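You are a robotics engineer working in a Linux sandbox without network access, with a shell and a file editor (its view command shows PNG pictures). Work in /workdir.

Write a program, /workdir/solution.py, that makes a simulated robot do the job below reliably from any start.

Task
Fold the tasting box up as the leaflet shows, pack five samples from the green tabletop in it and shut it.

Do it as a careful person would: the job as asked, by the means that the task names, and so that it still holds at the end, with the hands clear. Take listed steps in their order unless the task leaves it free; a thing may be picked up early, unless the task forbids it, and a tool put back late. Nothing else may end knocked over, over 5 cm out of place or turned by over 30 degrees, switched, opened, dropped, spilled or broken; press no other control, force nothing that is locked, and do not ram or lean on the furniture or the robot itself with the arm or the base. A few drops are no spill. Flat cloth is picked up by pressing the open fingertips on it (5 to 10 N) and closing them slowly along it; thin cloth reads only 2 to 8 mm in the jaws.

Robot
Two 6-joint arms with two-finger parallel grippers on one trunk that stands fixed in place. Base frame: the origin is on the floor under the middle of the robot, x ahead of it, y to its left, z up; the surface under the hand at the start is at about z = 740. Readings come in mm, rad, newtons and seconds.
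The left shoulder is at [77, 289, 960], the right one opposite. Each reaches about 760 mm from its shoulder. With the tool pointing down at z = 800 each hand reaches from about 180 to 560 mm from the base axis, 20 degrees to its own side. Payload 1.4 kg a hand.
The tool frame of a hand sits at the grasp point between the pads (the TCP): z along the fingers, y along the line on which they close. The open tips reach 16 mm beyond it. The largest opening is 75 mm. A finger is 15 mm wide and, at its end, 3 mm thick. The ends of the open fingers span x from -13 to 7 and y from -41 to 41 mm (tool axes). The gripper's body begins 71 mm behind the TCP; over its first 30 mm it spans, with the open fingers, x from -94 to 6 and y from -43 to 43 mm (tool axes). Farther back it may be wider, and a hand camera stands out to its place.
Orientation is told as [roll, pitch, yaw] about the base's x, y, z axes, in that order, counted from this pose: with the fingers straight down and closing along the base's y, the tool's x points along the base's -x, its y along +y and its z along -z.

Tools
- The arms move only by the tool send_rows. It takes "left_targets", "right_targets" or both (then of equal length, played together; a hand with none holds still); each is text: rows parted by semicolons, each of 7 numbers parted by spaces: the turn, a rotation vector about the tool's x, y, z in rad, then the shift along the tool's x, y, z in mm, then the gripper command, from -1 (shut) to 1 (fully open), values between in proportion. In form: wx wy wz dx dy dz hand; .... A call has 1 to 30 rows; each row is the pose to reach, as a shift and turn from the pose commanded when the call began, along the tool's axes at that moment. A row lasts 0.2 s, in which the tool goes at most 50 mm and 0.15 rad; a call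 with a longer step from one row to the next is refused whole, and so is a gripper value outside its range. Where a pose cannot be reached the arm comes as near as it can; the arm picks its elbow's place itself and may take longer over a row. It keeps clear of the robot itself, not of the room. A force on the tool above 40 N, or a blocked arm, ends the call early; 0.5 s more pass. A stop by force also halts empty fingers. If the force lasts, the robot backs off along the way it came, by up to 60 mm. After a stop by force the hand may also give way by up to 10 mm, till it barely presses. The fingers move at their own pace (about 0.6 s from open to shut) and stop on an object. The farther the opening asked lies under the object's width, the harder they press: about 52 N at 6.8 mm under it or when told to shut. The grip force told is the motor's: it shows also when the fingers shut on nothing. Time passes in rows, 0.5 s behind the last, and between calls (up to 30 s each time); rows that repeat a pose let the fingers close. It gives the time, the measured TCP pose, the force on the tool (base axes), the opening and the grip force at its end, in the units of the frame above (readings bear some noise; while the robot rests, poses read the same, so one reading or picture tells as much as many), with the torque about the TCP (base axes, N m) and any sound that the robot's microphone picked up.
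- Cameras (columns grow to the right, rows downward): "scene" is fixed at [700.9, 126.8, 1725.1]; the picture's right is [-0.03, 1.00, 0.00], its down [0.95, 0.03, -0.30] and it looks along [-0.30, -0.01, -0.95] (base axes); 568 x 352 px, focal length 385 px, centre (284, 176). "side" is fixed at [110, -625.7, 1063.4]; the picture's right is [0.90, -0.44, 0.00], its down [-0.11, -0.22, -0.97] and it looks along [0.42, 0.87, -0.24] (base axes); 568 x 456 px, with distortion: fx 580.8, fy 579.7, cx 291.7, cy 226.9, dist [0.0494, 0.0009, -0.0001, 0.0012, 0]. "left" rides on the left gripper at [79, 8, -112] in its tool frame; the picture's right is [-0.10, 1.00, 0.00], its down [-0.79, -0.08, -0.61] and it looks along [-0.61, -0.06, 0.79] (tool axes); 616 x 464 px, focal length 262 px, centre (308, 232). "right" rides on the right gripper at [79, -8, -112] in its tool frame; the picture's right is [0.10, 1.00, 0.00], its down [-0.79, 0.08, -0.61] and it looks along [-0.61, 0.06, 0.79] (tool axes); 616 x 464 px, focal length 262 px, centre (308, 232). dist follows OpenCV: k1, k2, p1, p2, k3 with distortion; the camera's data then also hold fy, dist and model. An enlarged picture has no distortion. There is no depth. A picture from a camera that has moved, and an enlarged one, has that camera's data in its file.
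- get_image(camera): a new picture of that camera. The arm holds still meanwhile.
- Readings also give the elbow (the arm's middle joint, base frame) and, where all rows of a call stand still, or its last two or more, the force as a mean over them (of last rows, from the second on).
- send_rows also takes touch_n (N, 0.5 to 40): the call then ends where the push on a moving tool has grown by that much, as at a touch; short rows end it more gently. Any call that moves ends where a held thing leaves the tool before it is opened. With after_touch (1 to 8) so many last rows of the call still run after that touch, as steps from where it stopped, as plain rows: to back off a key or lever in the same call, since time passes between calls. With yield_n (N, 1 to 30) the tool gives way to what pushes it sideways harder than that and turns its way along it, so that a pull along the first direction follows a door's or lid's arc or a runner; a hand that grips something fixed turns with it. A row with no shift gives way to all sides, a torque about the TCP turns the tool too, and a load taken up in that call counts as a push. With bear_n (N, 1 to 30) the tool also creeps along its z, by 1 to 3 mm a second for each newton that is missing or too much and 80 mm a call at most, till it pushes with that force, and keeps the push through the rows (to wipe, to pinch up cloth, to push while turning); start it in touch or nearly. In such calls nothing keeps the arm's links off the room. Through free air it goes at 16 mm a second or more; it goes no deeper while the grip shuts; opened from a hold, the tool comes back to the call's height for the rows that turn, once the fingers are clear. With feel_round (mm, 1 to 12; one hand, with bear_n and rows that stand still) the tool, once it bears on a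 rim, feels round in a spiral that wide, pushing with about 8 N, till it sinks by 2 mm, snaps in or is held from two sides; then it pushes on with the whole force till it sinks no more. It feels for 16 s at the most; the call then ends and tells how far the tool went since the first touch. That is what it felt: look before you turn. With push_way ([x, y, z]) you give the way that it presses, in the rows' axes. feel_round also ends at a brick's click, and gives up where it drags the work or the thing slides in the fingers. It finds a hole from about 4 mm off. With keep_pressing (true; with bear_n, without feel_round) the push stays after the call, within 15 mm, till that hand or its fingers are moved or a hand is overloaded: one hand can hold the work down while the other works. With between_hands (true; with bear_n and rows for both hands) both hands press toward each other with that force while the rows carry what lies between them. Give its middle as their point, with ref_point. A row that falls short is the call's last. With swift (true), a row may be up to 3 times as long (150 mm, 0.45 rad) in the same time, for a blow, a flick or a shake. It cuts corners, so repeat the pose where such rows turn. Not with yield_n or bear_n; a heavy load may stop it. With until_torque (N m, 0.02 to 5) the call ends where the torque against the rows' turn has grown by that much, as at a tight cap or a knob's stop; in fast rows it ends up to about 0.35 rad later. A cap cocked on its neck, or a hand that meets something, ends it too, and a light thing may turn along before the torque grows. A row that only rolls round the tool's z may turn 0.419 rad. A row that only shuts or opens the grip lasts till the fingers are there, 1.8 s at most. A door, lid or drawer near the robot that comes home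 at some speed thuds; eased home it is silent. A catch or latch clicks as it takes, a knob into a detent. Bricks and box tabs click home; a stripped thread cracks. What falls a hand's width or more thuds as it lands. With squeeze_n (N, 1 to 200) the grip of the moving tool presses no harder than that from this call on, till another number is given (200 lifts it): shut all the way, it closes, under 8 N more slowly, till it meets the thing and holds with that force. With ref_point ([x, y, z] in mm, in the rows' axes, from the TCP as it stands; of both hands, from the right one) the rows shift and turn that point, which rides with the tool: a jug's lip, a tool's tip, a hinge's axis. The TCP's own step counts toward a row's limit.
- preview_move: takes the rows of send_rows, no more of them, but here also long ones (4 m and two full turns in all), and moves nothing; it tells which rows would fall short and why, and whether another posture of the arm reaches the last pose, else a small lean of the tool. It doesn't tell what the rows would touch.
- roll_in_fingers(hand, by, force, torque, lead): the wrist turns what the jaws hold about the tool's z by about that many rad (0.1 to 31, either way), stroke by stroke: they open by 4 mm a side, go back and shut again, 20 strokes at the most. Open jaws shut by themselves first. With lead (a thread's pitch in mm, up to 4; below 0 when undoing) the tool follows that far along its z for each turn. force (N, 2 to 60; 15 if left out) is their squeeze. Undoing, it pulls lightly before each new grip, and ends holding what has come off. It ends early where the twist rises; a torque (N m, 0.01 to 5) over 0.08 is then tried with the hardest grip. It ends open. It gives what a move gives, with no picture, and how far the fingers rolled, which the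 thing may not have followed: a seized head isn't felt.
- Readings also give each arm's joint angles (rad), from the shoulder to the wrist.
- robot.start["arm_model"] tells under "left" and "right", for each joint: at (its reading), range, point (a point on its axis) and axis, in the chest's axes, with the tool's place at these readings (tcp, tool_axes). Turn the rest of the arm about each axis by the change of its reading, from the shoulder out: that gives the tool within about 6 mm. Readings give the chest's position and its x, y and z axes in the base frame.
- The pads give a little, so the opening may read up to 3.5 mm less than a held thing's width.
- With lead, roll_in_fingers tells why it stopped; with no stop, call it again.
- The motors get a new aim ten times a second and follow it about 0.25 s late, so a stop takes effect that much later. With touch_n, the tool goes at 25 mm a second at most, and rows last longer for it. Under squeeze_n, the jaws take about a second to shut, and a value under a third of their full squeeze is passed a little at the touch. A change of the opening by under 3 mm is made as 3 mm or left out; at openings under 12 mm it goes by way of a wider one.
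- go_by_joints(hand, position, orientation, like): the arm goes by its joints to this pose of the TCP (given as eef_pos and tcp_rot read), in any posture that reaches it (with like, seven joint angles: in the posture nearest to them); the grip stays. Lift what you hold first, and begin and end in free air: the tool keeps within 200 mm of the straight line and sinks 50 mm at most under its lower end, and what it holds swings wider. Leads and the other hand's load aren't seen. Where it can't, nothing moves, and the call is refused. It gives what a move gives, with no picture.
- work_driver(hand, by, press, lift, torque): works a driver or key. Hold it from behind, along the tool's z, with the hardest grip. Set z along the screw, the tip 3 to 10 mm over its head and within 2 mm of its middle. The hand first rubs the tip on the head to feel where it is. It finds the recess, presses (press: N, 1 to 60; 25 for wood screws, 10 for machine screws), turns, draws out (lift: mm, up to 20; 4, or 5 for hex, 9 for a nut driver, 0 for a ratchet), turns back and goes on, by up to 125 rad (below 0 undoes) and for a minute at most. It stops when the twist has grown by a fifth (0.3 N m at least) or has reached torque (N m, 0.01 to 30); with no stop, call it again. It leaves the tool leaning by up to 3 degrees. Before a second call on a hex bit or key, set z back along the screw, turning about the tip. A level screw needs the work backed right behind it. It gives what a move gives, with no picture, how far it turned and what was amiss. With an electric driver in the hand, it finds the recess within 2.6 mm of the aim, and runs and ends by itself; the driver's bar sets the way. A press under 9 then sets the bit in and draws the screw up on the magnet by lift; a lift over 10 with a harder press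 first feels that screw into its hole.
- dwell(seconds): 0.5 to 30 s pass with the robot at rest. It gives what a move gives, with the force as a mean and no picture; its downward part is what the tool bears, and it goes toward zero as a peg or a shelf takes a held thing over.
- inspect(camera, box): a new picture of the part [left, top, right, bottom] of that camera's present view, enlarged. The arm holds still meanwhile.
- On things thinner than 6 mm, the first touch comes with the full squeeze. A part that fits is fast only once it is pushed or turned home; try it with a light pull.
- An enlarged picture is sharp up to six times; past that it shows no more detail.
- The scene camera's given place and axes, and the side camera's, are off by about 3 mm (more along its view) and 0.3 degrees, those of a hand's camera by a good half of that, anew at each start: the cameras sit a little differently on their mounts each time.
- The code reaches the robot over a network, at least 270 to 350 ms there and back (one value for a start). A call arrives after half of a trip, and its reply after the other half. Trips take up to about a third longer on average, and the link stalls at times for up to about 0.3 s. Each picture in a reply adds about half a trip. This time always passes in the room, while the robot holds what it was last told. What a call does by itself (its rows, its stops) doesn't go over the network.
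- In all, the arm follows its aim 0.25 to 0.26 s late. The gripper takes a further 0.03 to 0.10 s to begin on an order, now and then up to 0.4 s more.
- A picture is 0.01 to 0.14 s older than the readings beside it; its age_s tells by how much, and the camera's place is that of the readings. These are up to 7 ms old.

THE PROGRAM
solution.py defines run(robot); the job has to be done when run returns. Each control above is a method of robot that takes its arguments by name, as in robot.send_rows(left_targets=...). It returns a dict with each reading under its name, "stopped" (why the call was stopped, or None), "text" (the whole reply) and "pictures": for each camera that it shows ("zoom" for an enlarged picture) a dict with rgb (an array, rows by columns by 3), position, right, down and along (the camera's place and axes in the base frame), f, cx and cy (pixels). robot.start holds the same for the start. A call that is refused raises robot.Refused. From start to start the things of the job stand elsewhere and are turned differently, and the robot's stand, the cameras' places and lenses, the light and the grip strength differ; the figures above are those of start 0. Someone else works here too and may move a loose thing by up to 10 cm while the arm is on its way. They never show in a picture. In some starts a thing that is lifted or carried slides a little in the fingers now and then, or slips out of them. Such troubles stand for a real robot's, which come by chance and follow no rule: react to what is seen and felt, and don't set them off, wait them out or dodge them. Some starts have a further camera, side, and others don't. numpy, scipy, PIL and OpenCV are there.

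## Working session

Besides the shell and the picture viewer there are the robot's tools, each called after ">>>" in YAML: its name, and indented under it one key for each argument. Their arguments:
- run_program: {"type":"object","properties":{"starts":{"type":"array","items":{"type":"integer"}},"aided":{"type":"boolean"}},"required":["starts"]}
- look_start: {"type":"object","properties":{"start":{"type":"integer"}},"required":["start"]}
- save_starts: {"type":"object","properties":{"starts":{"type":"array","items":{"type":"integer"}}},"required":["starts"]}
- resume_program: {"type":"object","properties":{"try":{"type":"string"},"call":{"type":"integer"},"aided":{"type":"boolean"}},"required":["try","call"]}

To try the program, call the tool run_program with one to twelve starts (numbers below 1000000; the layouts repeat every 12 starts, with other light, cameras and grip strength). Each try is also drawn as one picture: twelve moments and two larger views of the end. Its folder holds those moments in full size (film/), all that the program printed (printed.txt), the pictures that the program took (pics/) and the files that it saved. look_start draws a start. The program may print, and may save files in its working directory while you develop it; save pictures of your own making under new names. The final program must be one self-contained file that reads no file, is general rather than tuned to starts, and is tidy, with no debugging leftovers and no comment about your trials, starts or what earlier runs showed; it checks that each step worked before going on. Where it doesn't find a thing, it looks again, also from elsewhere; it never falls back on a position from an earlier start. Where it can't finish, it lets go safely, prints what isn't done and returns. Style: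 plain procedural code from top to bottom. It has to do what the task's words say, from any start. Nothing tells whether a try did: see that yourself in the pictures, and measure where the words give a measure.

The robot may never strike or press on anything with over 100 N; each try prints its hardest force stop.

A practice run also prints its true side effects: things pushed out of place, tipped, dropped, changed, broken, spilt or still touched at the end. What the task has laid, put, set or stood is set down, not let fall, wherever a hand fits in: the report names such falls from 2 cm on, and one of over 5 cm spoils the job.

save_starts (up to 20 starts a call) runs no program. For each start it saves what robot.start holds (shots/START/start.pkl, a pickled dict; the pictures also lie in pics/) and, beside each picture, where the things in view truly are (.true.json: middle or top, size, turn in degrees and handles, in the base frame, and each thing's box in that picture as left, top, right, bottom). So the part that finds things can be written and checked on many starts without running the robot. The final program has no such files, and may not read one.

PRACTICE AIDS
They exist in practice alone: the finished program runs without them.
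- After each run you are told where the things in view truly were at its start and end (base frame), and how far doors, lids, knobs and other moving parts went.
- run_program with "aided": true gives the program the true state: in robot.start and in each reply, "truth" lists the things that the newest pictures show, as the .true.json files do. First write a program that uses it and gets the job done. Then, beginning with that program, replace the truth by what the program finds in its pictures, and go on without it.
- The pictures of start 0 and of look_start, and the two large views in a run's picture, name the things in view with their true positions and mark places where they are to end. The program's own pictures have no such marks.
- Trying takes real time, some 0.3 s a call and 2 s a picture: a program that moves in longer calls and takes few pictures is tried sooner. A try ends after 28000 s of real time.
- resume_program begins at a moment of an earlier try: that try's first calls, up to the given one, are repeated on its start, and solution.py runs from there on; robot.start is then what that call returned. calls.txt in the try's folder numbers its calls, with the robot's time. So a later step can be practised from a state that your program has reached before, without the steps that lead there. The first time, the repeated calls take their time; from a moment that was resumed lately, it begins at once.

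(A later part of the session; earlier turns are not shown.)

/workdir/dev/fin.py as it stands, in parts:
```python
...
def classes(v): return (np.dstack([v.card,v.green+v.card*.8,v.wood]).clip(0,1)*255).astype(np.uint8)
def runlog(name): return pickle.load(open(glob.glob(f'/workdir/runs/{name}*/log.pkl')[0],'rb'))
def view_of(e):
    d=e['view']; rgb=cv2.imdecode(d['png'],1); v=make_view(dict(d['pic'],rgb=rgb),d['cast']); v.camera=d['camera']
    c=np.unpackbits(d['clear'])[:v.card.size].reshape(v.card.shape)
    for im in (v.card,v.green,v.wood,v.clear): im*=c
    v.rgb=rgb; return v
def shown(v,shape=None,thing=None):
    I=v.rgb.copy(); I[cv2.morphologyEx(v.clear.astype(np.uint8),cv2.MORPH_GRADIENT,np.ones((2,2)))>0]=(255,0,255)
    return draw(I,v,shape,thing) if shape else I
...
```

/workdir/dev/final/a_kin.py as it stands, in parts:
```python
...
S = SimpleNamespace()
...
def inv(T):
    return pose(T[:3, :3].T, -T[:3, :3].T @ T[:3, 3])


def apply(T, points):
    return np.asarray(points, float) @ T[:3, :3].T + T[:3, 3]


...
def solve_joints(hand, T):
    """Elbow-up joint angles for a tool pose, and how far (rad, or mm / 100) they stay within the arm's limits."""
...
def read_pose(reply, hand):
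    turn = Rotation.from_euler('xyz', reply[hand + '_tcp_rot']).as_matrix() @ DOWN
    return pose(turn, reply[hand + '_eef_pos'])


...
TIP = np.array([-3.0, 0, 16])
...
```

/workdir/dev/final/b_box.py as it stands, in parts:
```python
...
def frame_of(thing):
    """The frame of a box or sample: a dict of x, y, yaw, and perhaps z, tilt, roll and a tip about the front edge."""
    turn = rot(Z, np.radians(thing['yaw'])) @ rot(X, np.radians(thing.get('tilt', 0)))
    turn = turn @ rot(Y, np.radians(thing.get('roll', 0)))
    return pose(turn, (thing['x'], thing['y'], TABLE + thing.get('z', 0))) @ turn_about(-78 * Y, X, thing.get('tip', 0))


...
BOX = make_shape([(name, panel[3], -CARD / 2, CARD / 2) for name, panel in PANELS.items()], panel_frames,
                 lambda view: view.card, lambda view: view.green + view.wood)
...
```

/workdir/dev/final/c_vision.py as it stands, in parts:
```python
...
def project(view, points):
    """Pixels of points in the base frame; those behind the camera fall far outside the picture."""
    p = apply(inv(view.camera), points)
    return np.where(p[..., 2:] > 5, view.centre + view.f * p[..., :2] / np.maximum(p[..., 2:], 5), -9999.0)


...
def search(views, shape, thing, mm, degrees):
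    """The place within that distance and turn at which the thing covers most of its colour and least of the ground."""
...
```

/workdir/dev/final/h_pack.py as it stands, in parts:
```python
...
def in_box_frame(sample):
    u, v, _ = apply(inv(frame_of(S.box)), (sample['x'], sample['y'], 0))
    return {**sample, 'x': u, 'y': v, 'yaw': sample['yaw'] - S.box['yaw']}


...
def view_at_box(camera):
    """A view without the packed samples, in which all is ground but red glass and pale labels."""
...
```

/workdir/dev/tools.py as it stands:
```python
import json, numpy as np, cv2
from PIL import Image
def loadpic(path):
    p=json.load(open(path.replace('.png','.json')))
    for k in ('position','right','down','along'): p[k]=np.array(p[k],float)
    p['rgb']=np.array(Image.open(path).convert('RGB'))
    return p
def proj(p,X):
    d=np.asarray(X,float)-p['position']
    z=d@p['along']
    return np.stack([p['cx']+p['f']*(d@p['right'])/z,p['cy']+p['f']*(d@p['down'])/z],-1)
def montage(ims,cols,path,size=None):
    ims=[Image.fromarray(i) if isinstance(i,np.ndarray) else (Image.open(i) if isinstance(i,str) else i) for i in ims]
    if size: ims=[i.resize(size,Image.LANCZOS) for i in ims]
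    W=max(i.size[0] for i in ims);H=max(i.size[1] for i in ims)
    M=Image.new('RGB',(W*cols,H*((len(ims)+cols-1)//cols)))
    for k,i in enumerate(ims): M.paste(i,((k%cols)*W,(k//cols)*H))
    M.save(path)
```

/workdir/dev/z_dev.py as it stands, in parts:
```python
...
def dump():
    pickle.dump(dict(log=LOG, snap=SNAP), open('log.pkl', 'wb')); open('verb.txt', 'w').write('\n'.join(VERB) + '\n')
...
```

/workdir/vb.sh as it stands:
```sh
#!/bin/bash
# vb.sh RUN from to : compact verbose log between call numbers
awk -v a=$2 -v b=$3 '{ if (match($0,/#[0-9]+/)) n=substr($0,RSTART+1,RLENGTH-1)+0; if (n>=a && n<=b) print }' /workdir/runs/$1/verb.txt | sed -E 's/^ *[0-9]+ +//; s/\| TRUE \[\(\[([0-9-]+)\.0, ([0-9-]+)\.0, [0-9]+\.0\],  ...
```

```bash
cd /workdir && for d in runs/05[6-9]* runs/06*; do n=$(grep -c "left the tool" $d/verb.txt 2>/dev/null); m=$(grep -c "BOX HAS MOVED" $d/verb.txt 2>/dev/null); p=$(grep -c "==== #.* pack_samples" $d/verb.txt 2>/dev/null); echo -n "$(basename $d):$n/$m/$p  "; done; echo; W=200 ./vb.sh 067_start31 313 700 | grep -E "STOP|STAGED|in tray|swept|sample x|BOX" | cut -c1-220 | head -50
```

```text
056_start15:1/0/0  056_start17:0/0/1  056_start19:0/0/0  056_start20:0/0/1  057_start19:0/0/0  058_start19:0/0/0  059_start19:0/0/0  060_start19:0/0/1  061_start13:0/0/1  061_start14:0/0/1  061_start15:0/0/1  061_start16:1/0/1  061_start18:0/0/0  061_start21:0/0/1  061_start22:0/0/1  061_start23:0/0/1  061_start24:0/0/1  062_start25:0/0/1  062_start26:0/0/0  062_start27:0/0/1  062_start28:0/0/1  062_start29:0/0/1  062_start30:0/0/1  062_start31:0/0/0  062_start32:0/0/0  062_start33:0/0/0  062_start34:0/0/1  062_start35:0/0/1  062_start36:1/0/1  067_start148:0/0/1  067_start149:4/8/1  067_start150:0/0/1  067_start159:0/0/1  067_start26:0/0/1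  067_start31:1/0/1  067_start32:0/0/1  067_start33:0/0/1  
#319 sample x=249 y=-231 yaw=-8 |426,93,0 [(540, -226, 751, -100), (423, -194, 751, -61), (256, -227, 751, -97), (516, -102, 751, -88), (323, -228, 751, -91)]
#331 sample x=317 y=-233 yaw=-2 |426,93,0 [(491, 92, 754, -91), (423, -194, 751, -61), (323, -228, 751, -91), (516, -102, 751, -88), (540, -226, 751, -100)]
STAGED 2 |426,93,0 [(491, 92, 754, -91), (436, 62, 785, 83), (516, -102, 751, -88), (423, -194, 751, -61), (540, -226, 751, -100)]
#357 in tray True ['x=62 y=2 z=3 yaw=0', 'x=564 y=185 z=-1 yaw=356 tilt=-10'] |426,93,0 [(491, 92, 754, -91), (436, 62, 785, 83), (516, -102, 751, -88), (423, -194, 751, -61), (540, -226, 751, -100)]
#380 in tray True ['x=62 y=2 z=3 yaw=0', 'x=564 y=169 yaw=356 tilt=-10'] |426,93,0 [(491, 92, 754, -91), (436, 62, 785, 83), (516, -102, 751, -88), (423, -194, 751, -61), (540, -226, 751, -100)]
#403 in tray True ['x=62 y=2 z=3 yaw=0', 'x=564 y=196 yaw=177 tilt=6'] |426,93,0 [(491, 92, 754, -91), (436, 62, 785, 83), (516, -102, 751, -88), (423, -194, 751, -61), (540, -226, 751, -100)]
#428 in tray False ['x=62 y=2 z=3 yaw=0', 'x=508 y=-106 yaw=0'] |426,92,0 [(491, 92, 754, -91), (436, 62, 785, 83), (516, -102, 751, -88), (423, -194, 751, -61), (540, -226, 751, -100)]
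#431 sample x=417 y=-198 yaw=28 |426,92,0 [(491, 92, 754, -91), (436, 62, 785, 83), (516, -102, 751, -88), (423, -194, 751, -61), (540, -226, 751, -100)]
#434 send_rows STOP stopped in row 6 (right hand): the held thing left the tool; the commanded pose is now the measured one {'stopped in row 6 (right hand)': 'the held thing left the tool; the command
#458 in tray True ['x=62 y=2 z=3 yaw=0', 'x=564 y=185 z=-1 yaw=356 tilt=-9'] |426,92,0 [(491, 92, 754, -91), (436, 62, 785, 83), (426, -208, 751, -65), (516, -102, 751, -88), (540, -226, 751, -100)]
#481 in tray False ['x=62 y=2 z=3 yaw=0', 'x=508 y=-106 yaw=0'] |426,92,0 [(491, 92, 754, -91), (436, 62, 785, 83), (426, -208, 751, -65), (516, -102, 751, -88), (540, -226, 751, -100)]
#484 sample x=420 y=-213 yaw=24 |426,92,0 [(491, 92, 754, -91), (436, 62, 785, 83), (426, -208, 751, -65), (516, -102, 751, -88), (540, -226, 751, -100)]
#497 sample x=510 y=-105 yaw=1 |426,92,0 [(493, 92, 754, -91), (414, 118, 754, 107), (466, 99, 754, -88), (516, -102, 751, -88), (540, -226, 751, -100)]
#513 sample x=534 y=-230 yaw=-11 |426,92,0 [(493, 92, 754, -91), (414, 119, 754, 107), (466, 99, 754, -88), (427, 100, 776, -90), (540, -226, 751, -100)]
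STAGED 0 |426,92,0 [(493, 92, 754, -91), (414, 119, 754, 107), (466, 99, 754, -88), (427, 100, 776, -90), (380, 97, 754, -93)]
#541 in tray True ['x=4 y=2 z=3 yaw=0', 'x=373 y=90 z=3 yaw=356 tilt=-1'] |426,92,0 [(493, 92, 754, -91), (414, 119, 754, 107), (466, 99, 754, -88), (427, 100, 776, -90), (380, 97, 754, -93)]
#566 in tray True ['x=4 y=2 z=3 yaw=0', 'x=374 y=92 z=1 yaw=-2 tilt=2'] |426,92,0 [(493, 92, 754, -91), (414, 119, 754, 107), (466, 99, 754, -88), (427, 100, 776, -90), (380, 97, 754, -93)]
#591 in tray True ['x=4 y=2 z=3 yaw=0', 'x=374 y=92 z=1 yaw=-3 tilt=1'] |426,92,0 [(493, 92, 754, -91), (414, 119, 754, 107), (466, 99, 754, -88), (427, 100, 776, -90), (380, 97, 754, -93)]
#616 in tray True ['x=4 y=2 z=3 yaw=0', 'x=373 y=91 z=3 yaw=356 tilt=1'] |426,92,0 [(493, 92, 754, -91), (414, 119, 754, 107), (466, 99, 754, -88), (427, 100, 776, -90), (380, 97, 754, -93)]
#641 in tray True ['x=4 y=2 z=3 yaw=0', 'x=373 y=91 z=3 yaw=357 tilt=1'] |426,92,0 [(493, 92, 754, -91), (414, 119, 754, 107), (466, 99, 754, -88), (427, 100, 776, -90), (380, 97, 754, -93)]
#666 in tray True ['x=4 y=2 z=3 yaw=0', 'x=374 y=90 z=3 yaw=357'] |426,92,0 [(493, 92, 754, -91), (414, 119, 754, 107), (466, 99, 754, -88), (427, 100, 776, -90), (380, 97, 754, -93)]
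```

```bash
cd /workdir && cat runs/067_start31/printed.txt | sort | uniq -c | cut -c1-200; W=130 ./vb.sh 067_start31 538 550 | cut -c1-130; echo; cat runs/067_start159/printed.txt | sort | uniq -c | cut -c1-200;  W=200 ./vb.sh 067_start159 368 700 | grep -E "STOP|STAGED|in tray|swept|sample x|BOX|drag|sweep|pack_one" | cut -c1-190 | sed -n 5,40p
```

```text
      1 STAGED 0 A sample was missed or has slipped; looking again
      1 STAGED 2 A sample was missed or has slipped; looking again
      1 STUCK in pack_samples packing the samples rs#66 tei#183 ff#224 rbw#252 fwaf#275 ps#313
      1 packing the samples: stopped in row 6 (right hand): the held thing left the tool; the commanded pose is now the measured one; looking again
      6 packing the samples: the sample is not where it was; looking again
      3 packing the samples: there is no free way for a sample; looking again
      1 raising the sides: stopped in row 5 (left hand): the force on the tool passed its limit at 40 N (the readings are from after the stop); the commanded pose is now the measured one; looking agai
#538 view_at_box r[-38 -9 129] e[-3 1 -1] F[-9 -12 -2] w75 N0 |426,92,0 [(493, 92, 754, -91), (414, 119, 754, 107), (466, 99, 754,
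#540 view_at_box r[10 -50 141] e[5 -5 1] F[-9 -8 -1] w75 N0 |426,92,0 [(493, 92, 754, -91), (414, 119, 754, 107), (466, 99, 754, -
#541 in tray True ['x=4 y=2 z=3 yaw=0', 'x=373 y=90 z=3 yaw=356 tilt=-1'] |426,92,0 [(493, 92, 754, -91), (414, 119, 754, 107), (4
#542 view_at_box r[-48 2 52] e[-1 -2 -4] F[1 0 3] w48 N0 |426,92,0 [(493, 92, 754, -91), (414, 119, 754, 107), (466, 99, 754, -88)
#544 let_go r[-47 -17 106] e[1 -3 -4] F[-1 0 -4] w70 N0 |426,92,0 [(493, 92, 754, -91), (414, 119, 754, 107), (466, 99, 754, -88),
#545 look moved 0: front=90 top=83 inner=97 back=39 lid=-1 flap=53 ns=90 nfe=90 nbe=80 nw=94 fs=90 ffe=90 fbe=92 fw=93 x=417 y=87 
#546 take_stock r[-135 -569 194] e[-1 -2 -1] F[5 -3 2] w75 N0 |426,92,0 [(493, 92, 754, -91), (414, 119, 754, 107), (466, 99, 754,
#547 look moved 0: front=90 top=83 inner=97 back=39 lid=-1 flap=53 ns=90 nfe=90 nbe=80 nw=95 fs=90 ffe=90 fbe=92 fw=93 x=417 y=87 
#549 find_samples r[-84 -284 231] e[1 3 1] F[5 1 4] w75 N0 |426,92,0 [(493, 92, 754, -91), (414, 119, 754, 107), (466, 99, 754, -8

      1 A sample was missed or has slipped; looking again
      2 STAGED 2 A sample was missed or has slipped; looking again
      1 STUCK in pack_samples packing the samples rs#67 tei#220 ff#268 rbw#307 fwaf#330 ps#368
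      1 folding the front wall: the right hand cannot reach there; looking again
      2 packing the samples: stopped in row 4 (right hand): the arm was blocked (hand on something outside); the commanded pose is now the measured one; looking again
      1 packing the samples: stopped in row 7 (right hand): the force on the tool passed its limit at 43 N (the readings are from after the stop); the commanded pose is now the measured one; looking a
      2 packing the samples: the right hand cannot reach there; looking again
      5 packing the samples: the sample is not where it was; looking again
      1 packing the samples: there is no free way for a sample; looking again
#385 pack_one r[47 -171 41] e[-15 -6 -12] F[-10 -4 1] w47.5 N0 |421,72,2 [(482, 81, 754, -92), (486, -72, 751, -96), (719, 3, 751, -88), (596, -65, 751, -109), (535, -68, 751, -94)]
#387 sample x=485 y=-70 yaw=-5 |421,72,2 [(482, 81, 754, -92), (486, -72, 751, -96), (719, 3, 751, -88), (596, -65, 751, -109), (535, -68, 751, -94)]
#389 pack_one r[54 -145 6] e[1 1 -2] F[-5 -1 4] w24.7 N22 |421,72,2 [(482, 81, 754, -92), (480, -70, 751, -96), (719, 3, 751, -88), (596, -65, 751, -109), (535, -68, 751, -94)]
STAGED 2 |421,72,2 [(482, 81, 754, -92), (447, 24, 784, -81), (719, 3, 751, -88), (596, -65, 751, -109), (535, -68, 751, -94)]
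#392 pack_one r[23 -59 126] e[-2 4 6] F[-3 -2 -3] w12 N0 |421,72,2 [(482, 81, 754, -92), (447, 24, 784, -81), (719, 3, 751, -88), (596, -65, 751, -109), (535, -68, 751, -94)]
#413 in tray False ['x=62 y=2 z=3 yaw=0', 'x=538 y=-64 yaw=-4'] |421,72,2 [(482, 81, 754, -92), (447, 24, 784, -81), (719, 3, 751, -88), (596, -65, 751, -109), (535, -68, 751, -94)]
#414 pack_one r[100 -146 43] e[-8 -4 -10] F[-11 -3 1] w53 N0 |421,72,2 [(482, 81, 754, -92), (447, 24, 784, -81), (719, 3, 751, -88), (596, -65, 751, -109), (535, -68, 751, -94)]
#416 sample x=541 y=-63 yaw=-3 |421,72,2 [(482, 81, 754, -92), (447, 24, 784, -81), (719, 3, 751, -88), (596, -65, 751, -109), (535, -68, 751, -94)]
#421 pack_one r[109 -140 8] e[0 1 0] F[-5 -2 3] w24.7 N22 |421,72,2 [(482, 81, 754, -92), (447, 24, 784, -81), (719, 3, 751, -88), (596, -65, 751, -109), (534, -67, 751, -94)]
#429 pack_one r[37 3 76] e[4 1 -2] F[-3 -1 -3] w31.2 N0 |421,67,2 [(486, 77, 754, -87), (449, 17, 785, 84), (451, 70, 754, -89), (596, -65, 751, -109), (719, 3, 751, -88)]
#430 pack_one r[174 -148 51] e[5 -8 -6] F[2 0 3] w55.2 N0 |421,67,2 [(486, 77, 754, -87), (449, 17, 785, 84), (451, 70, 754, -89), (596, -65, 751, -109), (719, 3, 751, -88)]
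#432 sample x=600 y=-62 yaw=-18 |421,67,2 [(486, 77, 754, -87), (449, 17, 785, 84), (451, 70, 754, -89), (596, -65, 751, -109), (719, 3, 751, -88)]
#437 pack_one r[167 -142 12] e[-2 -2 0] F[-12 -5 3] w26.9 N22 |421,67,2 [(486, 77, 754, -87), (449, 17, 785, 84), (451, 70, 754, -89), (595, -65, 751, -110), (719, 3, 751, -88)]
#443 pack_one r[8 4 78] e[4 2 0] F[-2 0 -3] w31.4 N0 |421,67,2 [(486, 77, 754, -87), (392, 16, 755, -179), (458, 71, 754, -83), (424, 74, 754, -86), (719, 3, 751, -88)]
#445 sample x=720 y=8 yaw=3 |421,67,2 [(486, 77, 754, -87), (392, 16, 755, -179), (458, 71, 754, -83), (424, 74, 754, -86), (719, 3, 751, -88)]
#450 drag r[302 -69 17] e[-2 -1 -7] F[-12 -4 9] w0 N40 |421,67,2 [(486, 77, 754, -87), (392, 16, 755, -179), (458, 71, 754, -83), (424, 74, 754, -86), (720, 3, 751, -88)]
#451 send_rows STOP stopped in row 4 (right hand): the arm was blocked (hand on something outside); the commanded pose is now the measured one {'stopped in row 4 (right hand)': 'the arm was 
#479 in tray True ['x=4 y=2 z=3 yaw=0', 'x=398 y=22 z=3 yaw=271 tilt=2'] |421,67,2 [(486, 77, 754, -87), (392, 16, 755, -179), (458, 71, 754, -83), (424, 74, 754, -86), (646, -29, 751, -88)]
#481 sample x=397 y=23 z=3 yaw=270 tilt=2 |421,67,2 [(486, 77, 754, -87), (392, 16, 755, -179), (458, 71, 754, -83), (424, 74, 754, -86), (646, -29, 751, -88)]
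#486 send_rows STOP stopped in row 7 (right hand): FORCE
#512 in tray True ['x=-30 y=-48 z=2 yaw=271 tilt=2', 'x=649 y=-25 yaw=1'] |422,69,2 [(487, 80, 754, -87), (393, 20, 755, -180), (459, 74, 754, -83), (424, 76, 754, -87), (646, -29, 751, -88)
#514 sample x=652 y=-23 yaw=1 |422,69,2 [(487, 80, 754, -87), (393, 20, 755, -180), (459, 74, 754, -83), (424, 76, 754, -87), (646, -29, 751, -88)]
#519 drag r[225 -100 19] e[-3 0 -5] F[-12 -5 9] w0 N42 |422,69,2 [(487, 80, 754, -87), (393, 20, 755, -180), (459, 74, 754, -83), (424, 76, 754, -87), (644, -29, 751, -89)]
#520 send_rows STOP stopped in row 4 (right hand): the arm was blocked (hand on something outside); the commanded pose is now the measured one {'stopped in row 4 (right hand)': 'the arm was 
#531 pack_one r[152 -115 56] e[-6 11 -1] F[1 0 4] w55 N0 |422,69,2 [(487, 80, 754, -87), (393, 20, 755, -180), (459, 74, 754, -83), (424, 76, 754, -87), (585, -52, 751, -90)]
#533 sample x=590 y=-48 yaw=-0 |422,69,2 [(487, 80, 754, -87), (393, 20, 755, -180), (459, 74, 754, -83), (424, 76, 754, -87), (585, -52, 751, -90)]
#537 pack_one r[160 -125 10] e[0 1 -2] F[-11 -4 3] w27.4 N22 |422,69,2 [(487, 80, 754, -87), (393, 20, 755, -180), (459, 74, 754, -83), (424, 76, 754, -87), (584, -51, 751, -91)]
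STAGED 2 |405,79,-4 [(472, 82, 754, -92), (373, 30, 755, 175), (445, 78, 754, -88), (410, 84, 754, -91), (355, -13, 782, -89)]
#540 pack_one r[-61 -67 125] e[1 2 5] F[1 -1 -3] w12 N0 |405,79,-4 [(472, 82, 754, -92), (373, 30, 755, 175), (445, 78, 754, -88), (410, 84, 754, -91), (355, -13, 782, -89)]
#561 in tray False ['x=-30 y=-48 z=2 yaw=271 tilt=2'] |405,79,-4 [(472, 82, 754, -92), (373, 30, 755, 175), (445, 78, 754, -88), (410, 84, 754, -91), (355, -13, 782, -89)]
#584 in tray False ['x=-30 y=-48 z=2 yaw=271 tilt=2'] |405,79,-4 [(472, 82, 754, -92), (373, 30, 755, 175), (445, 78, 754, -88), (410, 84, 754, -91), (355, -13, 782, -89)]
#607 in tray False ['x=-30 y=-48 z=2 yaw=271 tilt=2'] |405,79,-4 [(472, 82, 754, -92), (373, 30, 755, 175), (445, 78, 754, -88), (410, 84, 754, -91), (355, -13, 782, -89)]
swept (array([356., -19.]), 36)
#631 in tray True ['x=-30 y=-48 z=2 yaw=271 tilt=2', 'x=318 y=-31 z=8 yaw=4 tilt=14'] |405,79,-4 [(472, 82, 754, -92), (373, 30, 755, 175), (445, 78, 754, -88), (410, 84, 754, -91), (272, -1
#656 in tray True ['x=-30 y=-48 z=2 yaw=271 tilt=2', 'x=318 y=-27 z=11 yaw=5 tilt=17'] |405,79,-4 [(472, 82, 754, -92), (373, 30, 755, 175), (445, 78, 754, -88), (410, 84, 754, -91), (272, -
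#681 in tray True ['x=-30 y=-48 z=2 yaw=271 tilt=2', 'x=319 y=-22 z=6 yaw=183 tilt=-9'] |405,79,-4 [(472, 82, 754, -92), (373, 30, 755, 175), (445, 78, 754, -88), (410, 84, 754, -91), (272, 
```

```bash
cd /workdir && W=120 ./vb.sh 067_start159 443 454 | cut -c1-100; W=120 ./vb.sh 067_start159 513 523 | cut -c1-100; ls runs/067_start159 runs/067_start159/film; grep -h " drag " runs/06[127]*/verb.txt | wc -l;  for d in runs/06[127]*; do echo -n "$(basename $d):$(grep -c ' drag ' $d/verb.txt)/$(grep -c blocked $d/verb.txt) "; done
```

```text
#443 pack_one r[8 4 78] e[4 2 0] F[-2 0 -3] w31.4 N0 |421,67,2 [(486, 77, 754, -87), (392, 16, 755, 
#444 look_at_sample r[304 -71 46] e[-1 -2 -4] F[-13 -4 5] w0 N39 |421,67,2 [(486, 77, 754, -87), (39
#445 sample x=720 y=8 yaw=3 |421,67,2 [(486, 77, 754, -87), (392, 16, 755, -179), (458, 71, 754, -83
#446 settle r[304 -72 33] e[0 -3 -3] F[-12 -4 3] w0 N39 |421,67,2 [(486, 77, 754, -87), (392, 16, 75
#447 settle r[306 -70 33] e[3 -1 -3] F[-7 -4 1] w0 N40 |421,67,2 [(486, 77, 754, -87), (392, 16, 755
#448 settle r[296 -69 22] e[-8 0 -14] F[-4 -2 -3] w0 N40 |421,67,2 [(486, 77, 754, -87), (392, 16, 7
#449 settle r[306 -64 44] e[2 5 8] F[2 0 0] w0 N39 |421,67,2 [(486, 77, 754, -87), (392, 16, 755, -1
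#450 drag r[302 -69 17] e[-2 -1 -7] F[-12 -4 9] w0 N40 |421,67,2 [(486, 77, 754, -87), (392, 16, 755
#451 send_rows STOP stopped in row 4 (right hand): the arm was blocked (hand on something outside); 
#452 let_go r[252 -91 106] e[0 -1 -4] F[-2 0 -2] w22.1 N0 |421,67,2 [(486, 77, 754, -87), (392, 16, 
#453 look moved 0: front=90 top=83 inner=97 back=39 lid=-4 flap=51 ns=90 nfe=90 nbe=91 nw=90 fs=90 f
#513 look_at_sample r[219 -108 37] e[-7 -6 -13] F[-15 -6 1] w0 N42 |422,69,2 [(487, 80, 754, -87), (
#514 sample x=652 y=-23 yaw=1 |422,69,2 [(487, 80, 754, -87), (393, 20, 755, -180), (459, 74, 754, -
#515 settle r[224 -106 26] e[-4 -5 -10] F[-10 -2 2] w0 N41 |422,69,2 [(487, 80, 754, -87), (393, 20,
#516 settle r[236 -98 45] e[8 2 9] F[4 0 1] w0 N41 |422,69,2 [(487, 80, 754, -87), (393, 20, 755, -1
#517 settle r[224 -100 38] e[-4 0 2] F[-7 -3 -2] w0 N42 |422,69,2 [(487, 80, 754, -87), (393, 20, 75
#518 settle r[225 -99 34] e[-3 2 -2] F[-12 -4 2] w0 N42 |422,69,2 [(487, 80, 754, -87), (393, 20, 75
#519 drag r[225 -100 19] e[-3 0 -5] F[-12 -5 9] w0 N42 |422,69,2 [(487, 80, 754, -87), (393, 20, 755
#520 send_rows STOP stopped in row 4 (right hand): the arm was blocked (hand on something outside); 
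#521 let_go r[198 -115 120] e[6 -1 10] F[0 0 -1] w22.1 N0 |422,69,2 [(487, 80, 754, -87), (393, 20, 
#522 look moved 1: front=90 top=83 inner=97 back=39 lid=-4 flap=51 ns=90 nfe=90 nbe=91 nw=90 fs=90 f
runs/067_start159:
calls.txt
film
film.png
log.pkl
pics
printed.txt
snaps.pkl
solution.py
verb.txt

runs/067_start159/film:
00_0s.png
01_48s.png
02_99s.png
03_155s.png
04_236s.png
05_373s.png
06_580s.png
07_768s.png
08_946s.png
09_1106s.png
10_1364s.png
11_1652s.png
56
061_start13:0/0 061_start14:0/0 061_start15:0/1 061_start16:0/0 061_start18:0/0 061_start21:0/0 061_start22:0/0 061_start23:0/0 061_start24:0/0 062_start25:4/2 062_start26:0/0 062_start27:8/1 062_start28:0/0 062_start29:13/3 062_start30:9/0 062_start31:0/0 062_start32:0/0 062_start33:0/0 062_start34:6/0 062_start35:0/0 062_start36:1/0 067_start148:0/0 067_start149:7/0 067_start150:6/0 067_start159:2/2 067_start26:0/0 067_start31:0/0 067_start32:0/0 067_start33:0/0 
```

```bash
cd /workdir && cat dev/final/a_kin.py | sed -n 1,182p
```

```text
"""Folds the tasting box as its leaflet shows, packs five samples in it and shuts it.

Lengths are in mm. The box's frame has its origin under the middle of its floor, u along the front wall
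(the 'near' end at -u, the 'far' end at +u), v from the front wall toward the lid, and z up.
"""
from types import SimpleNamespace

import cv2
import numpy as np
from scipy import ndimage
from scipy.optimize import least_squares
from scipy.spatial import cKDTree
from scipy.spatial.transform import Rotation

L, R = 'left', 'right'
SIGN = {L: 1.0, R: -1.0}
TABLE = 740.0
S = SimpleNamespace()


class Stuck(Exception):
    """A step that could not be done."""


# ---------------------------------------------------------------- poses

DOWN = np.diag([-1.0, 1.0, -1.0])
X, Y, Z = np.eye(3)


def pose(turn=None, place=(0, 0, 0)):
    T = np.eye(4)
    if turn is not None:
        T[:3, :3] = turn
    T[:3, 3] = place
    return T


def shift(*by):
    return pose(None, np.hstack(by))


def inv(T):
    return pose(T[:3, :3].T, -T[:3, :3].T @ T[:3, 3])


def apply(T, points):
    return np.asarray(points, float) @ T[:3, :3].T + T[:3, 3]


def rot(axis, rad):
    x, y, z = axis
    K = np.array([[0, -z, y], [z, 0, -x], [-y, x, 0]])
    return np.eye(3) + np.sin(rad) * K + (1 - np.cos(rad)) * K @ K


def turn_about(point, axis, degrees):
    turn = rot(axis, np.radians(degrees))
    return pose(turn, point - turn @ point)


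def from_vector(x):
    return pose(Rotation.from_rotvec(x[:3]).as_matrix(), x[3:6])


def turn_vector(T):
    return Rotation.from_matrix(T[:3, :3]).as_rotvec()


def blend(A, B, part, at=(0, 0, 0)):
    """The pose that far from A to B, with the tool's point `at` on a straight line."""
    turn = A[:3, :3] @ Rotation.from_rotvec(turn_vector(inv(A) @ B) * part).as_matrix()
    return pose(turn, (1 - part) * apply(A, at) + part * apply(B, at) - turn @ at)


def steps(A, B, mm, rad):
    D = inv(A) @ B
    return int(max(1, np.ceil(np.linalg.norm(D[:3, 3]) / mm), np.ceil(np.linalg.norm(turn_vector(D)) / rad)))


# ---------------------------------------------------------------- the arms

JOINT_LOW = np.array([-2.583, -1.536, 0.035, -1.536, 0.035, -2.059])
JOINT_HIGH = np.array([3.019, 2.059, 3.054, 1.536, 3.107, 2.059])
JOINT_ZERO = np.array([0, 0, np.pi / 2, 0, np.pi / 2, 0])
JOINT_PLACES = np.array([[0, 0, 0], [20, 0, 0], [20, 0, 264], [265, 0, 324], [339, 0, 324], [339, 0, 324.0]])
TOOL_AT_ZERO = pose(rot(Y, np.pi / 2), (505.3, 0, 280))
LINK_KG = np.array([0, 1.47, 0.98, 0.47, 0.4, 0.7])


def arm_base(hand):
    return np.array([60, 300 * SIGN[hand], 960])


def chain(hand, q):
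    """The tool's pose for these joint angles, and a point and the direction of each joint's axis."""
    s = SIGN[hand]
    T, places, axes = shift(arm_base(hand)), [], []
    for place, axis, rad in zip(JOINT_PLACES, (-s * Z, Y, Y, Y, s * Z, -s * X), q - JOINT_ZERO):
        places.append(apply(T, place))
        axes.append(T[:3, :3] @ axis)
        T = T @ turn_about(place, axis, np.degrees(rad))
    return T @ TOOL_AT_ZERO, np.array(places), np.array(axes)


def jacobian(hand, q):
    T, places, axes = chain(hand, q)
    return np.vstack([np.cross(axes, T[:3, 3] - places).T, axes.T])


def weight_torques(hand, q):
    T, places, axes = chain(hand, q)
    middles = np.vstack([places[0], (places[1:4] + places[2:5]) / 2, places[4] + np.outer([10, 80], T[:3, 2])])
    levers = np.cumsum((LINK_KG[:, None] * middles)[::-1], 0)[::-1] - np.cumsum(LINK_KG[::-1])[::-1, None] * places
    return (np.cross(levers, -9.81e-3 * Z) * axes).sum(1)


def solve_joints(hand, T):
    """Elbow-up joint angles for a tool pose, and how far (rad, or mm / 100) they stay within the arm's limits."""
    s = SIGN[hand]
    wrist = T[:3, 3] - 166.3 * T[:3, 2] - 44 * T[:3, 0] - arm_base(hand)
    bearing = np.arctan2(wrist[1], wrist[0])
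    turn = rot(Z, -bearing) @ T[:3, :3]
    swing = np.arcsin(np.clip(turn[1, 2], -1, 1))
    pitch = (np.arctan2(-turn[2, 2], turn[0, 2]) + np.pi / 2) % (2 * np.pi) - np.pi / 2
    x = rot(Z, -swing) @ rot(Y, -pitch) @ turn[:, 0]
    out, up = np.hypot(*wrist[:2]) - 20 - 74 * np.cos(pitch), wrist[2] + 74 * np.sin(pitch)
    upper, fore, span = 264.0, np.hypot(245, 60), np.hypot(out, up)
    bend = np.arccos(np.clip((span ** 2 - upper ** 2 - fore ** 2) / (2 * upper * fore), -1, 1))
    shoulder = np.arctan2(out, up) - np.arctan2(fore * np.sin(bend), upper + fore * np.cos(bend))
    elbow = bend + np.arctan2(60, 245)
    q = np.array([-s * bearing, shoulder, elbow, pitch - shoulder - elbow + np.pi / 2, np.pi / 2 + s * swing,
                  -s * np.arctan2(x[1], -x[2])])
    return q, min((q - JOINT_LOW).min(), (JOINT_HIGH - q).min(), (upper + fore - span) / 100)


# What sets the true hand apart from its reading, in mrad and mm: joint offsets, sag per N m of weight,
# backlash, the place of the arm's base, and the camera's place on its mount.
USUAL_ERRORS = np.r_[np.zeros(6), 0, 1, 1, 8, 17, 0, -3.7, -1.2, -0.8, -0.8, -0.8, -0.5, 0, -19, 0, 0, 0, -3, np.zeros(6)]
ERROR_SPREAD = np.r_[8, 10, 10, 30, 30, 30, 0.01, 1, 1, 5, 10, 0.01, [1] * 6, 8, 10, 8, 12, 10, 6, [3] * 3, [1.7] * 3]


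def true_tool(hand, q, drag=0, errors=None):
    """Where the tool truly is at these joint readings; drag (-1 to 1) is the way each motor last pulled."""
    e = S.arm[hand].errors if errors is None else errors
    T = chain(hand, q + (e[:6] + e[6:12] * weight_torques(hand, q) + e[12:18] * drag) / 1000)[0]
    return shift(arm_base(hand)) @ from_vector(np.r_[e[18:21] / 1000, e[21:24]]) @ shift(-arm_base(hand)) @ T


def joints_for(hand, T):
    """The joint readings at which the tool truly has this pose, and their margin."""
    aim = T
    for _ in range(2):
        aim = aim @ inv(true_tool(hand, solve_joints(hand, aim)[0])) @ T
    return solve_joints(hand, aim)


def read_pose(reply, hand):
    turn = Rotation.from_euler('xyz', reply[hand + '_tcp_rot']).as_matrix() @ DOWN
    return pose(turn, reply[hand + '_eef_pos'])


# ---------------------------------------------------------------- the hands' shape, in the tool's frame

TIP = np.array([-3.0, 0, 16])


def fingertip(side, width):
    return TIP + (0, side * width / 2, 0)


def block(xs, ys, zs):
    return np.array([(x, y, z) for x in xs for y in ys for z in zs], float)


def hand_parts(width):
    """The corners of convex parts: two fingers, their carriages, the body, the motor and the camera."""
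    finger = np.vstack([block((-13, 7), (0, 3), [16]), block((-94, 6), (0, 23), [-49])])
    carriage = block((-94, 6), (0, 25), (-49, -65))
    parts = [(part + (0, width / 2, 0)) * (1, side, 1) for part in (finger, carriage) for side in (1, -1)]
    return parts + [block((-94, 6), (-43, 43), (-62, -80)), block((-74, -14), (-30, 30), (-80, -150)),
                    block((64, 94), (-22, 22), (-96, -128))]
```

```bash
cd /workdir && cat > /tmp/t.py <<'E'
exec(open('/workdir/dev/fin.py').read())
def show(run,a,b):
    g=runlog(run); vars(S).update(g['snap'][-1]['state'])
    for e in g['log']:
        if a<=e['n']<=b and e['call']=='send_rows':
            r=e['r']; T=read_pose(r,R); q,m=solve_joints(R,T); c,aim,slip,push=e['arm'][R]; qc,mc=solve_joints(R,c)
            print(e['n'],'q',q,'rd',np.array(r['right_joint angles']),'cmd-q',qc-q,'m %.2f'%mc,'lean %.0f'%np.degrees(np.arccos(-T[2,2])),apply(T,TIP).round(), (r['stopped'] or '')[:50])
show('067_start159',444,451); show('067_start159',513,520)
E
python3 /tmp/t.py; grep -B1 "blocked" runs/062_start{25,27,29}/verb.txt | cut -c1-150
```

```text
444 q [ 0.35  1.49  0.66 -0.07  1.5   1.47] rd [ 0.35  1.49  0.    0.65 -0.07  1.5   1.47] cmd-q [-0.01  0.03 -0.05 -0.    0.    0.01] m 0.09 lean 61 [737.   6. 774.] 
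446 q [ 0.35  1.54  0.59 -0.03  1.5   1.47] rd [ 0.35  1.53  0.    0.59 -0.04  1.5   1.47] cmd-q [-0.    0.02 -0.02  0.02  0.01  0.01] m 0.07 lean 60 [737.   7. 761.] 
447 q [0.36 1.56 0.53 0.   1.51 1.47] rd [ 0.36  1.56  0.    0.54 -0.    1.51  1.47] cmd-q [ 0.   -0.03  0.04 -0.01  0.    0.01] m 0.07 lean 60 [738.  10. 763.] 
448 q [ 0.37  1.51  0.66 -0.06  1.51  1.47] rd [ 0.37  1.51  0.    0.66 -0.06  1.51  1.47] cmd-q [ 0.01 -0.04 -0.02 -0.01  0.    0.01] m 0.10 lean 59 [728.  11. 752.] 
449 q [0.36 1.54 0.54 0.   1.51 1.47] rd [0.36 1.54 0.   0.54 0.   1.51 1.47] cmd-q [-0.    0.02 -0.02  0.04 -0.    0.01] m 0.05 lean 61 [738.  14. 772.] 
450 q [0.35 1.6  0.5  0.02 1.5  1.47] rd [0.35 1.6  0.   0.5  0.02 1.5  1.47] cmd-q [-0.01  0.04  0.07  0.1   0.01 -0.02] m 0.07 lean 59 [734.   7. 746.] 
451 q [0.35 1.52 0.51 0.25 1.5  1.45] rd [0.35 1.52 0.   0.51 0.24 1.5  1.45] cmd-q [-0.01  0.03  0.06  0.18  0.03 -0.04] m 0.07 lean 50 [715.   0. 751.] stopped in row 4 (right hand): the arm was blocked
513 q [0.35 1.31 0.63 0.7  1.52 1.44] rd [0.35 1.31 0.   0.62 0.71 1.52 1.44] cmd-q [-0.    0.05 -0.07  0.02 -0.01  0.01] m 0.06 lean 29 [646. -34. 770.] 
515 q [0.35 1.35 0.61 0.66 1.52 1.44] rd [0.35 1.34 0.   0.62 0.66 1.52 1.44] cmd-q [-0.    0.03 -0.02 -0.01 -0.01  0.01] m 0.08 lean 30 [652. -31. 759.] 
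516 q [0.36 1.39 0.47 0.72 1.52 1.44] rd [0.36 1.39 0.   0.47 0.72 1.52 1.44] cmd-q [ 0.01  0.02 -0.02  0.04 -0.    0.01] m 0.03 lean 32 [663. -22. 777.] 
517 q [0.36 1.29 0.69 0.61 1.52 1.45] rd [0.36 1.29 0.   0.69 0.61 1.52 1.45] cmd-q [ 0.01  0.   -0.05  0.02  0.    0.  ] m 0.10 lean 32 [651. -24. 770.] 
518 q [0.36 1.32 0.65 0.63 1.52 1.44] rd [0.36 1.32 0.   0.65 0.63 1.52 1.45] cmd-q [-0.    0.06 -0.09  0.06 -0.   -0.  ] m 0.06 lean 31 [653. -24. 766.] 
519 q [0.35 1.38 0.57 0.66 1.51 1.44] rd [0.35 1.38 0.   0.57 0.67 1.51 1.44] cmd-q [-0.    0.08  0.02  0.08  0.02 -0.02] m 0.08 lean 30 [654. -27. 752.] 
520 q [0.35 1.38 0.52 0.79 1.51 1.43] rd [0.35 1.38 0.   0.52 0.79 1.51 1.43] cmd-q [-0.01  0.02  0.08  0.15  0.05 -0.04] m 0.08 lean 26 [638. -31. 755.] stopped in row 4 (right hand): the arm was blocked
runs/062_start25/verb.txt-1203   #482 settle r[284   7  36] e[-1  1  0] F[-14  -7   5] w0.0 N37 | TRUE [([420.0, 83.0, 741.0], 0.0, 0)] [(484, 81, 754
runs/062_start25/verb.txt:1203 #483 send_rows STOP stopped in row 9 (right hand): the arm was blocked; the commanded pose is now the measured one {'st
--
runs/062_start25/verb.txt-1217   #489 settle r[296 -14  35] e[ 0  0 -1] F[-14  -6   4] w0.0 N40 | TRUE [([420.0, 83.0, 741.0], 0.0, 0)] [(484, 81, 754
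runs/062_start25/verb.txt:1217 #490 send_rows STOP stopped in row 9 (right hand): the arm was blocked (hand on something outside); the commanded pose 
--
runs/062_start27/verb.txt-1043   #403 drag r[308 -85  16] e[-3 -2 -8] F[-12  -4  11] w0.0 N44 | TRUE [([416.0, 93.0, 741.0], 0.0, 0)] [(481, 90, 754, 
runs/062_start27/verb.txt:1043 #404 send_rows STOP stopped in row 4 (right hand): the arm was blocked (hand on something outside); the commanded pose 
--
runs/062_start29/verb.txt-1044   #398 drag r[ 322 -108   19] e[-5 -2 -5] F[-5 -1  9] w0.0 N40 | TRUE [([423.0, 74.0, 741.0], -1.0, 0)] [(489, 72, 754,
runs/062_start29/verb.txt:1044 #399 send_rows STOP stopped in row 4 (right hand): the arm was blocked (hand on something outside); the commanded pose 
--
runs/062_start29/verb.txt-1056   #405 settle r[ 329 -106   35] e[-1  1 -1] F[-12  -4   3] w0.0 N40 | TRUE [([423.0, 74.0, 741.0], -1.0, 0)] [(489, 72,
runs/062_start29/verb.txt:1056 #406 send_rows STOP stopped in row 9 (right hand): the arm was blocked; the commanded pose is now the measured one {'st
--
runs/062_start29/verb.txt-1072   #413 drag r[ 329 -106   16] e[-5  1 -8] F[-3 -1  9] w0.0 N39 | TRUE [([423.0, 74.0, 741.0], -1.0, 0)] [(489, 72, 754,
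runs/062_start29/verb.txt:1072 #414 send_rows STOP stopped in row 4 (right hand): the arm was blocked (hand on something outside); the commanded pose 
```

```bash
cd /workdir && cat > /tmp/cases.py <<'E'
exec(open('/workdir/dev/fin.py').read())
import re,os,ast
cases=[]
for d in sorted(glob.glob('/workdir/runs/067_*'))+sorted(glob.glob('/workdir/runs/06[3-6]_*')):
    name=os.path.basename(d)
    if not os.path.exists(d+'/log.pkl'): continue
    g=runlog(name); byn={e['n']:e for e in g['log']}; last=None
    for line in open(d+'/verb.txt'):
        m=re.search(r'#(\d+) in tray (\w+) (\[.*?\]) \| TRUE',line)
        if not m: continue
        n=int(m.group(1)); vs=[e for e in g['log'] if 'view' in e and e['n']<=n][-3:]
        tr=[x for x in vs[0]['r'].get('truth',[]) if x['name']=='sample']
        key=[(round(x['centre'][0]/8),round(x['centre'][1]/8)) for x in tr]
        alltr=ast.literal_eval(line[line.index(')] [(')+3:]) if ')] [(' in line else []
        box=vs[0]['view']['box']; near=sorted(t for t in alltr if np.hypot(t[0]-box['x'],t[1]-box['y'])<150)
        if near==last: continue
        last=near
        cases.append(dict(run=name,n=n,views=vs,box=box,truth=near,tr=tr,found=m.group(2),fits=m.group(3)))
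        print(len(cases)-1,name,n,m.group(2),m.group(3)[:100],[ (np.round(apply(inv(frame_of(box)),t[:3])).astype(int).tolist(),t[3]) for t in near])
pickle.dump(cases,open('/tmp/cases.pkl','wb'))
print(cases[0]['tr'][:2])
E
python3 /tmp/cases.py | cut -c1-290
```

```text
0 067_start148 359 True ['x=62 y=2 z=3 yaw=0', 'x=428 y=29 z=39 yaw=353 tilt=-52'] [([15, -45, 40], -87), ([66, -5, 14], -92)]
1 067_start148 441 True ['x=-27 y=-8 z=3 yaw=14 tilt=1', 'x=536 y=-302 yaw=-16'] [([-26, -9, 14], -77), ([3, 2, 14], -90), ([39, 8, 14], -84), ([66, -5, 14], -92)]
2 067_start149 374 True ['x=62 y=2 z=3 yaw=0', 'x=440 y=73 z=6 yaw=195 tilt=1'] [([20, 4, 14], 104), ([68, 1, 14], -92)]
3 067_start149 404 True ['x=62 y=2 z=3 yaw=0', 'x=435 y=70 z=3 yaw=192 tilt=2'] [([13, 2, 14], 105), ([67, 1, 14], -92)]
4 067_start149 558 False ['x=-25 y=2 z=3 yaw=0'] [([-25, -1, 14], -89), ([11, -4, 14], -87), ([37, -7, 36], -82), ([40, -4, 14], 90), ([71, 2, 14], -87)]
5 067_start150 374 True ['x=30 y=-43 z=2 yaw=63 tilt=-3', 'x=506 y=-84 yaw=-11'] [([30, -41, 14], -26), ([67, 1, 14], -85)]
6 067_start150 422 True ['x=-2 y=1 z=11 yaw=347 tilt=-15', 'x=641 y=-101 yaw=19'] [([-26, 4, 14], -88), ([-1, 6, 30], -108), ([36, -41, 14], -24), ([67, 1, 14], -85)]
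7 067_start159 413 False ['x=62 y=2 z=3 yaw=0', 'x=538 y=-64 yaw=-4'] [([20, -52, 44], -81), ([56, 4, 14], -92)]
8 067_start159 479 True ['x=4 y=2 z=3 yaw=0', 'x=398 y=22 z=3 yaw=271 tilt=2'] [([-36, -53, 15], -179), ([-2, 3, 14], -86), ([32, -1, 14], -83), ([60, 4, 14], -87)]
9 067_start159 512 True ['x=-30 y=-48 z=2 yaw=271 tilt=2', 'x=649 y=-25 yaw=1'] [([-35, -52, 15], -180), ([-3, 3, 14], -87), ([32, 0, 14], -83), ([60, 5, 14], -87)]
10 067_start159 561 False ['x=-30 y=-48 z=2 yaw=271 tilt=2'] [([-49, -99, 42], -89), ([-34, -55, 15], 175), ([0, 2, 14], -91), ([35, -2, 14], -88), ([62, 3, 14], -92)]
11 067_start159 631 True ['x=-30 y=-48 z=2 yaw=271 tilt=2', 'x=318 y=-31 z=8 yaw=4 tilt=14'] [([-34, -54, 15], 175), ([-1, 2, 14], -91), ([35, -2, 14], -88), ([61, 4, 14], -92)]
12 067_start26 362 True ['x=62 y=2 z=3 yaw=0', 'x=455 y=38 z=26 yaw=178 tilt=40'] [([31, -52, 40], -91), ([71, -7, 14], -95)]
13 067_start26 565 True ['x=4 y=2 z=3 yaw=0', 'x=400 y=42 z=23 yaw=175 tilt=33'] [([-25, -49, 39], -93), ([7, -7, 14], -91), ([43, -28, 14], -90), ([78, -7, 14], -87)]
14 067_start26 588 True ['x=-23 y=-25 z=18 yaw=188 tilt=24', 'x=509 y=-101 yaw=0'] [([-19, -41, 37], -81), ([7, -7, 14], -91), ([43, -28, 14], -90), ([78, -7, 14], -87)]
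15 067_start26 618 True ['x=-24 y=43 z=17 yaw=182 tilt=22'] [([-22, 25, 27], -91), ([-19, -41, 37], -81), ([7, -7, 14], -91), ([43, -28, 14], -90), ([78, -7, 14], -87)]
16 067_start31 357 True ['x=62 y=2 z=3 yaw=0', 'x=564 y=185 z=-1 yaw=356 tilt=-10'] [([19, -25, 45], 83), ([74, 6, 14], -91)]
17 067_start31 541 True ['x=4 y=2 z=3 yaw=0', 'x=373 y=90 z=3 yaw=356 tilt=-1'] [([-37, 10, 14], -93), ([-3, 32, 14], 107), ([10, 13, 36], -90), ([49, 13, 14], -88), ([76, 6, 14], -91)]
18 067_start32 356 True ['x=35 y=20 z=2 yaw=176 tilt=-1', 'x=456 y=-243 yaw=-4'] [([41, 21, 14], 85), ([72, 3, 14], -92)]
19 067_start32 398 True ['x=3 y=2 z=3 yaw=0', 'x=372 y=88 z=3 yaw=-13 tilt=2'] [([-44, 8, 14], -103), ([11, 5, 14], -92), ([45, 21, 14], 92), ([72, 3, 14], -92)]
20 067_start32 440 False ['x=-26 y=2 z=3 yaw=0'] [([-61, -44, 45], -79), ([-23, 10, 14], -90), ([14, 6, 14], -89), ([45, 21, 14], 92), ([72, 3, 14], -92)]
21 067_start33 372 True ['x=62 y=2 z=3 yaw=0', 'x=440 y=50 z=11 yaw=192 tilt=22'] [([21, -42, 38], -76), ([70, -3, 14], -91)]
22 067_start33 397 True ['x=62 y=2 z=3 yaw=0', 'x=442 y=52 z=12 yaw=191 tilt=22'] [([23, -38, 37], -77), ([70, -3, 14], -91)]
[{'name': 'sample', 'centre': [484.0, 76.0, 754.0], 'size': [84.0, 25.0, 22.0], 'yaw': -92.0, 'tilt': 0, 'foot_top_z': [743.0, 765.0]}, {'name': 'sample', 'centre': [433.0, 36.0, 780.0], 'size': [84.0, 25.0, 22.0], 'yaw': -87.0, 'tilt': 44, 'foot_top_z': [743.0, 817.0]}]
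```

```bash
cd /workdir && cat > /tmp/sc.py <<'E'
exec(open('/workdir/dev/fin.py').read())
cases=pickle.load(open('/tmp/cases.pkl','rb'))
def setup(c):
    g=runlog(c['run']); st=[s for s in g['snap'] if s['tag']=='pack_samples'][0]['state']; vars(S).update(st); S.box=c['box']
    r=c['views'][0]['r']; tb=[x for x in r['truth'] if x['name']=='tasting box'][0]
    off=np.array([S.box['x']-tb['centre'][0],S.box['y']-tb['centre'][1],0])
    c['true']=[(np.array(t[:3])+off,t[3]) for t in c['truth']]
    strays=c['strays']=STRAY[c['k']]
    S.packed=[]
    for i,(p,yaw) in enumerate(c['true']):
        if i not in strays:
            q=in_box_frame(dict(x=p[0],y=p[1]+4,z=p[2]-751,yaw=yaw+90)); S.packed.append(q)
    vs=[]
    global take
    for e in c['views']:
        take=lambda *a: view_of(e); vs.append(view_at_box(e['view']['cam']))
    return vs
def byu(c): return np.argsort([apply(inv(frame_of(c['box'])),t[:3])[0] for t in c['truth']])
STRAY={0:[0],1:[0],2:[0],3:[0],4:[2],5:[0],6:[1],7:[0],8:[0],9:[0],10:[0],11:[],12:[0],13:[0],14:[0],15:[0],16:[0],17:[0],18:[0],19:[0],20:[0],21:[0],22:[0]}
for k,c in enumerate(cases): c['k']=k
if __name__=='__main__' and len(sys.argv)>1:
    rows=[]
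    for k in map(int,sys.argv[1:]):
        vs=setup(cases[k]); row=[]
        for v in vs:
            p=project(v,cases[k]['true'][cases[k]['strays'][0]][0]); h=int(90*v.f/apply(inv(v.camera),cases[k]['true'][0][0])[2])
            for I in (shown(v),(np.dstack([v.clear-v.green,v.green,v.clear*0]).clip(0,1)*255).astype(np.uint8)):
                row.append(cv2.resize(cv2.getRectSubPix(I,(2*h,2*h),tuple(map(float,p))),(280,280)))
        rows.append(np.hstack(row))
    cv2.imwrite('/tmp/m.png',np.vstack(rows)[...,::-1])
E
python3 /tmp/sc.py 4 7 10 16 20
```

```text
(no output)
```

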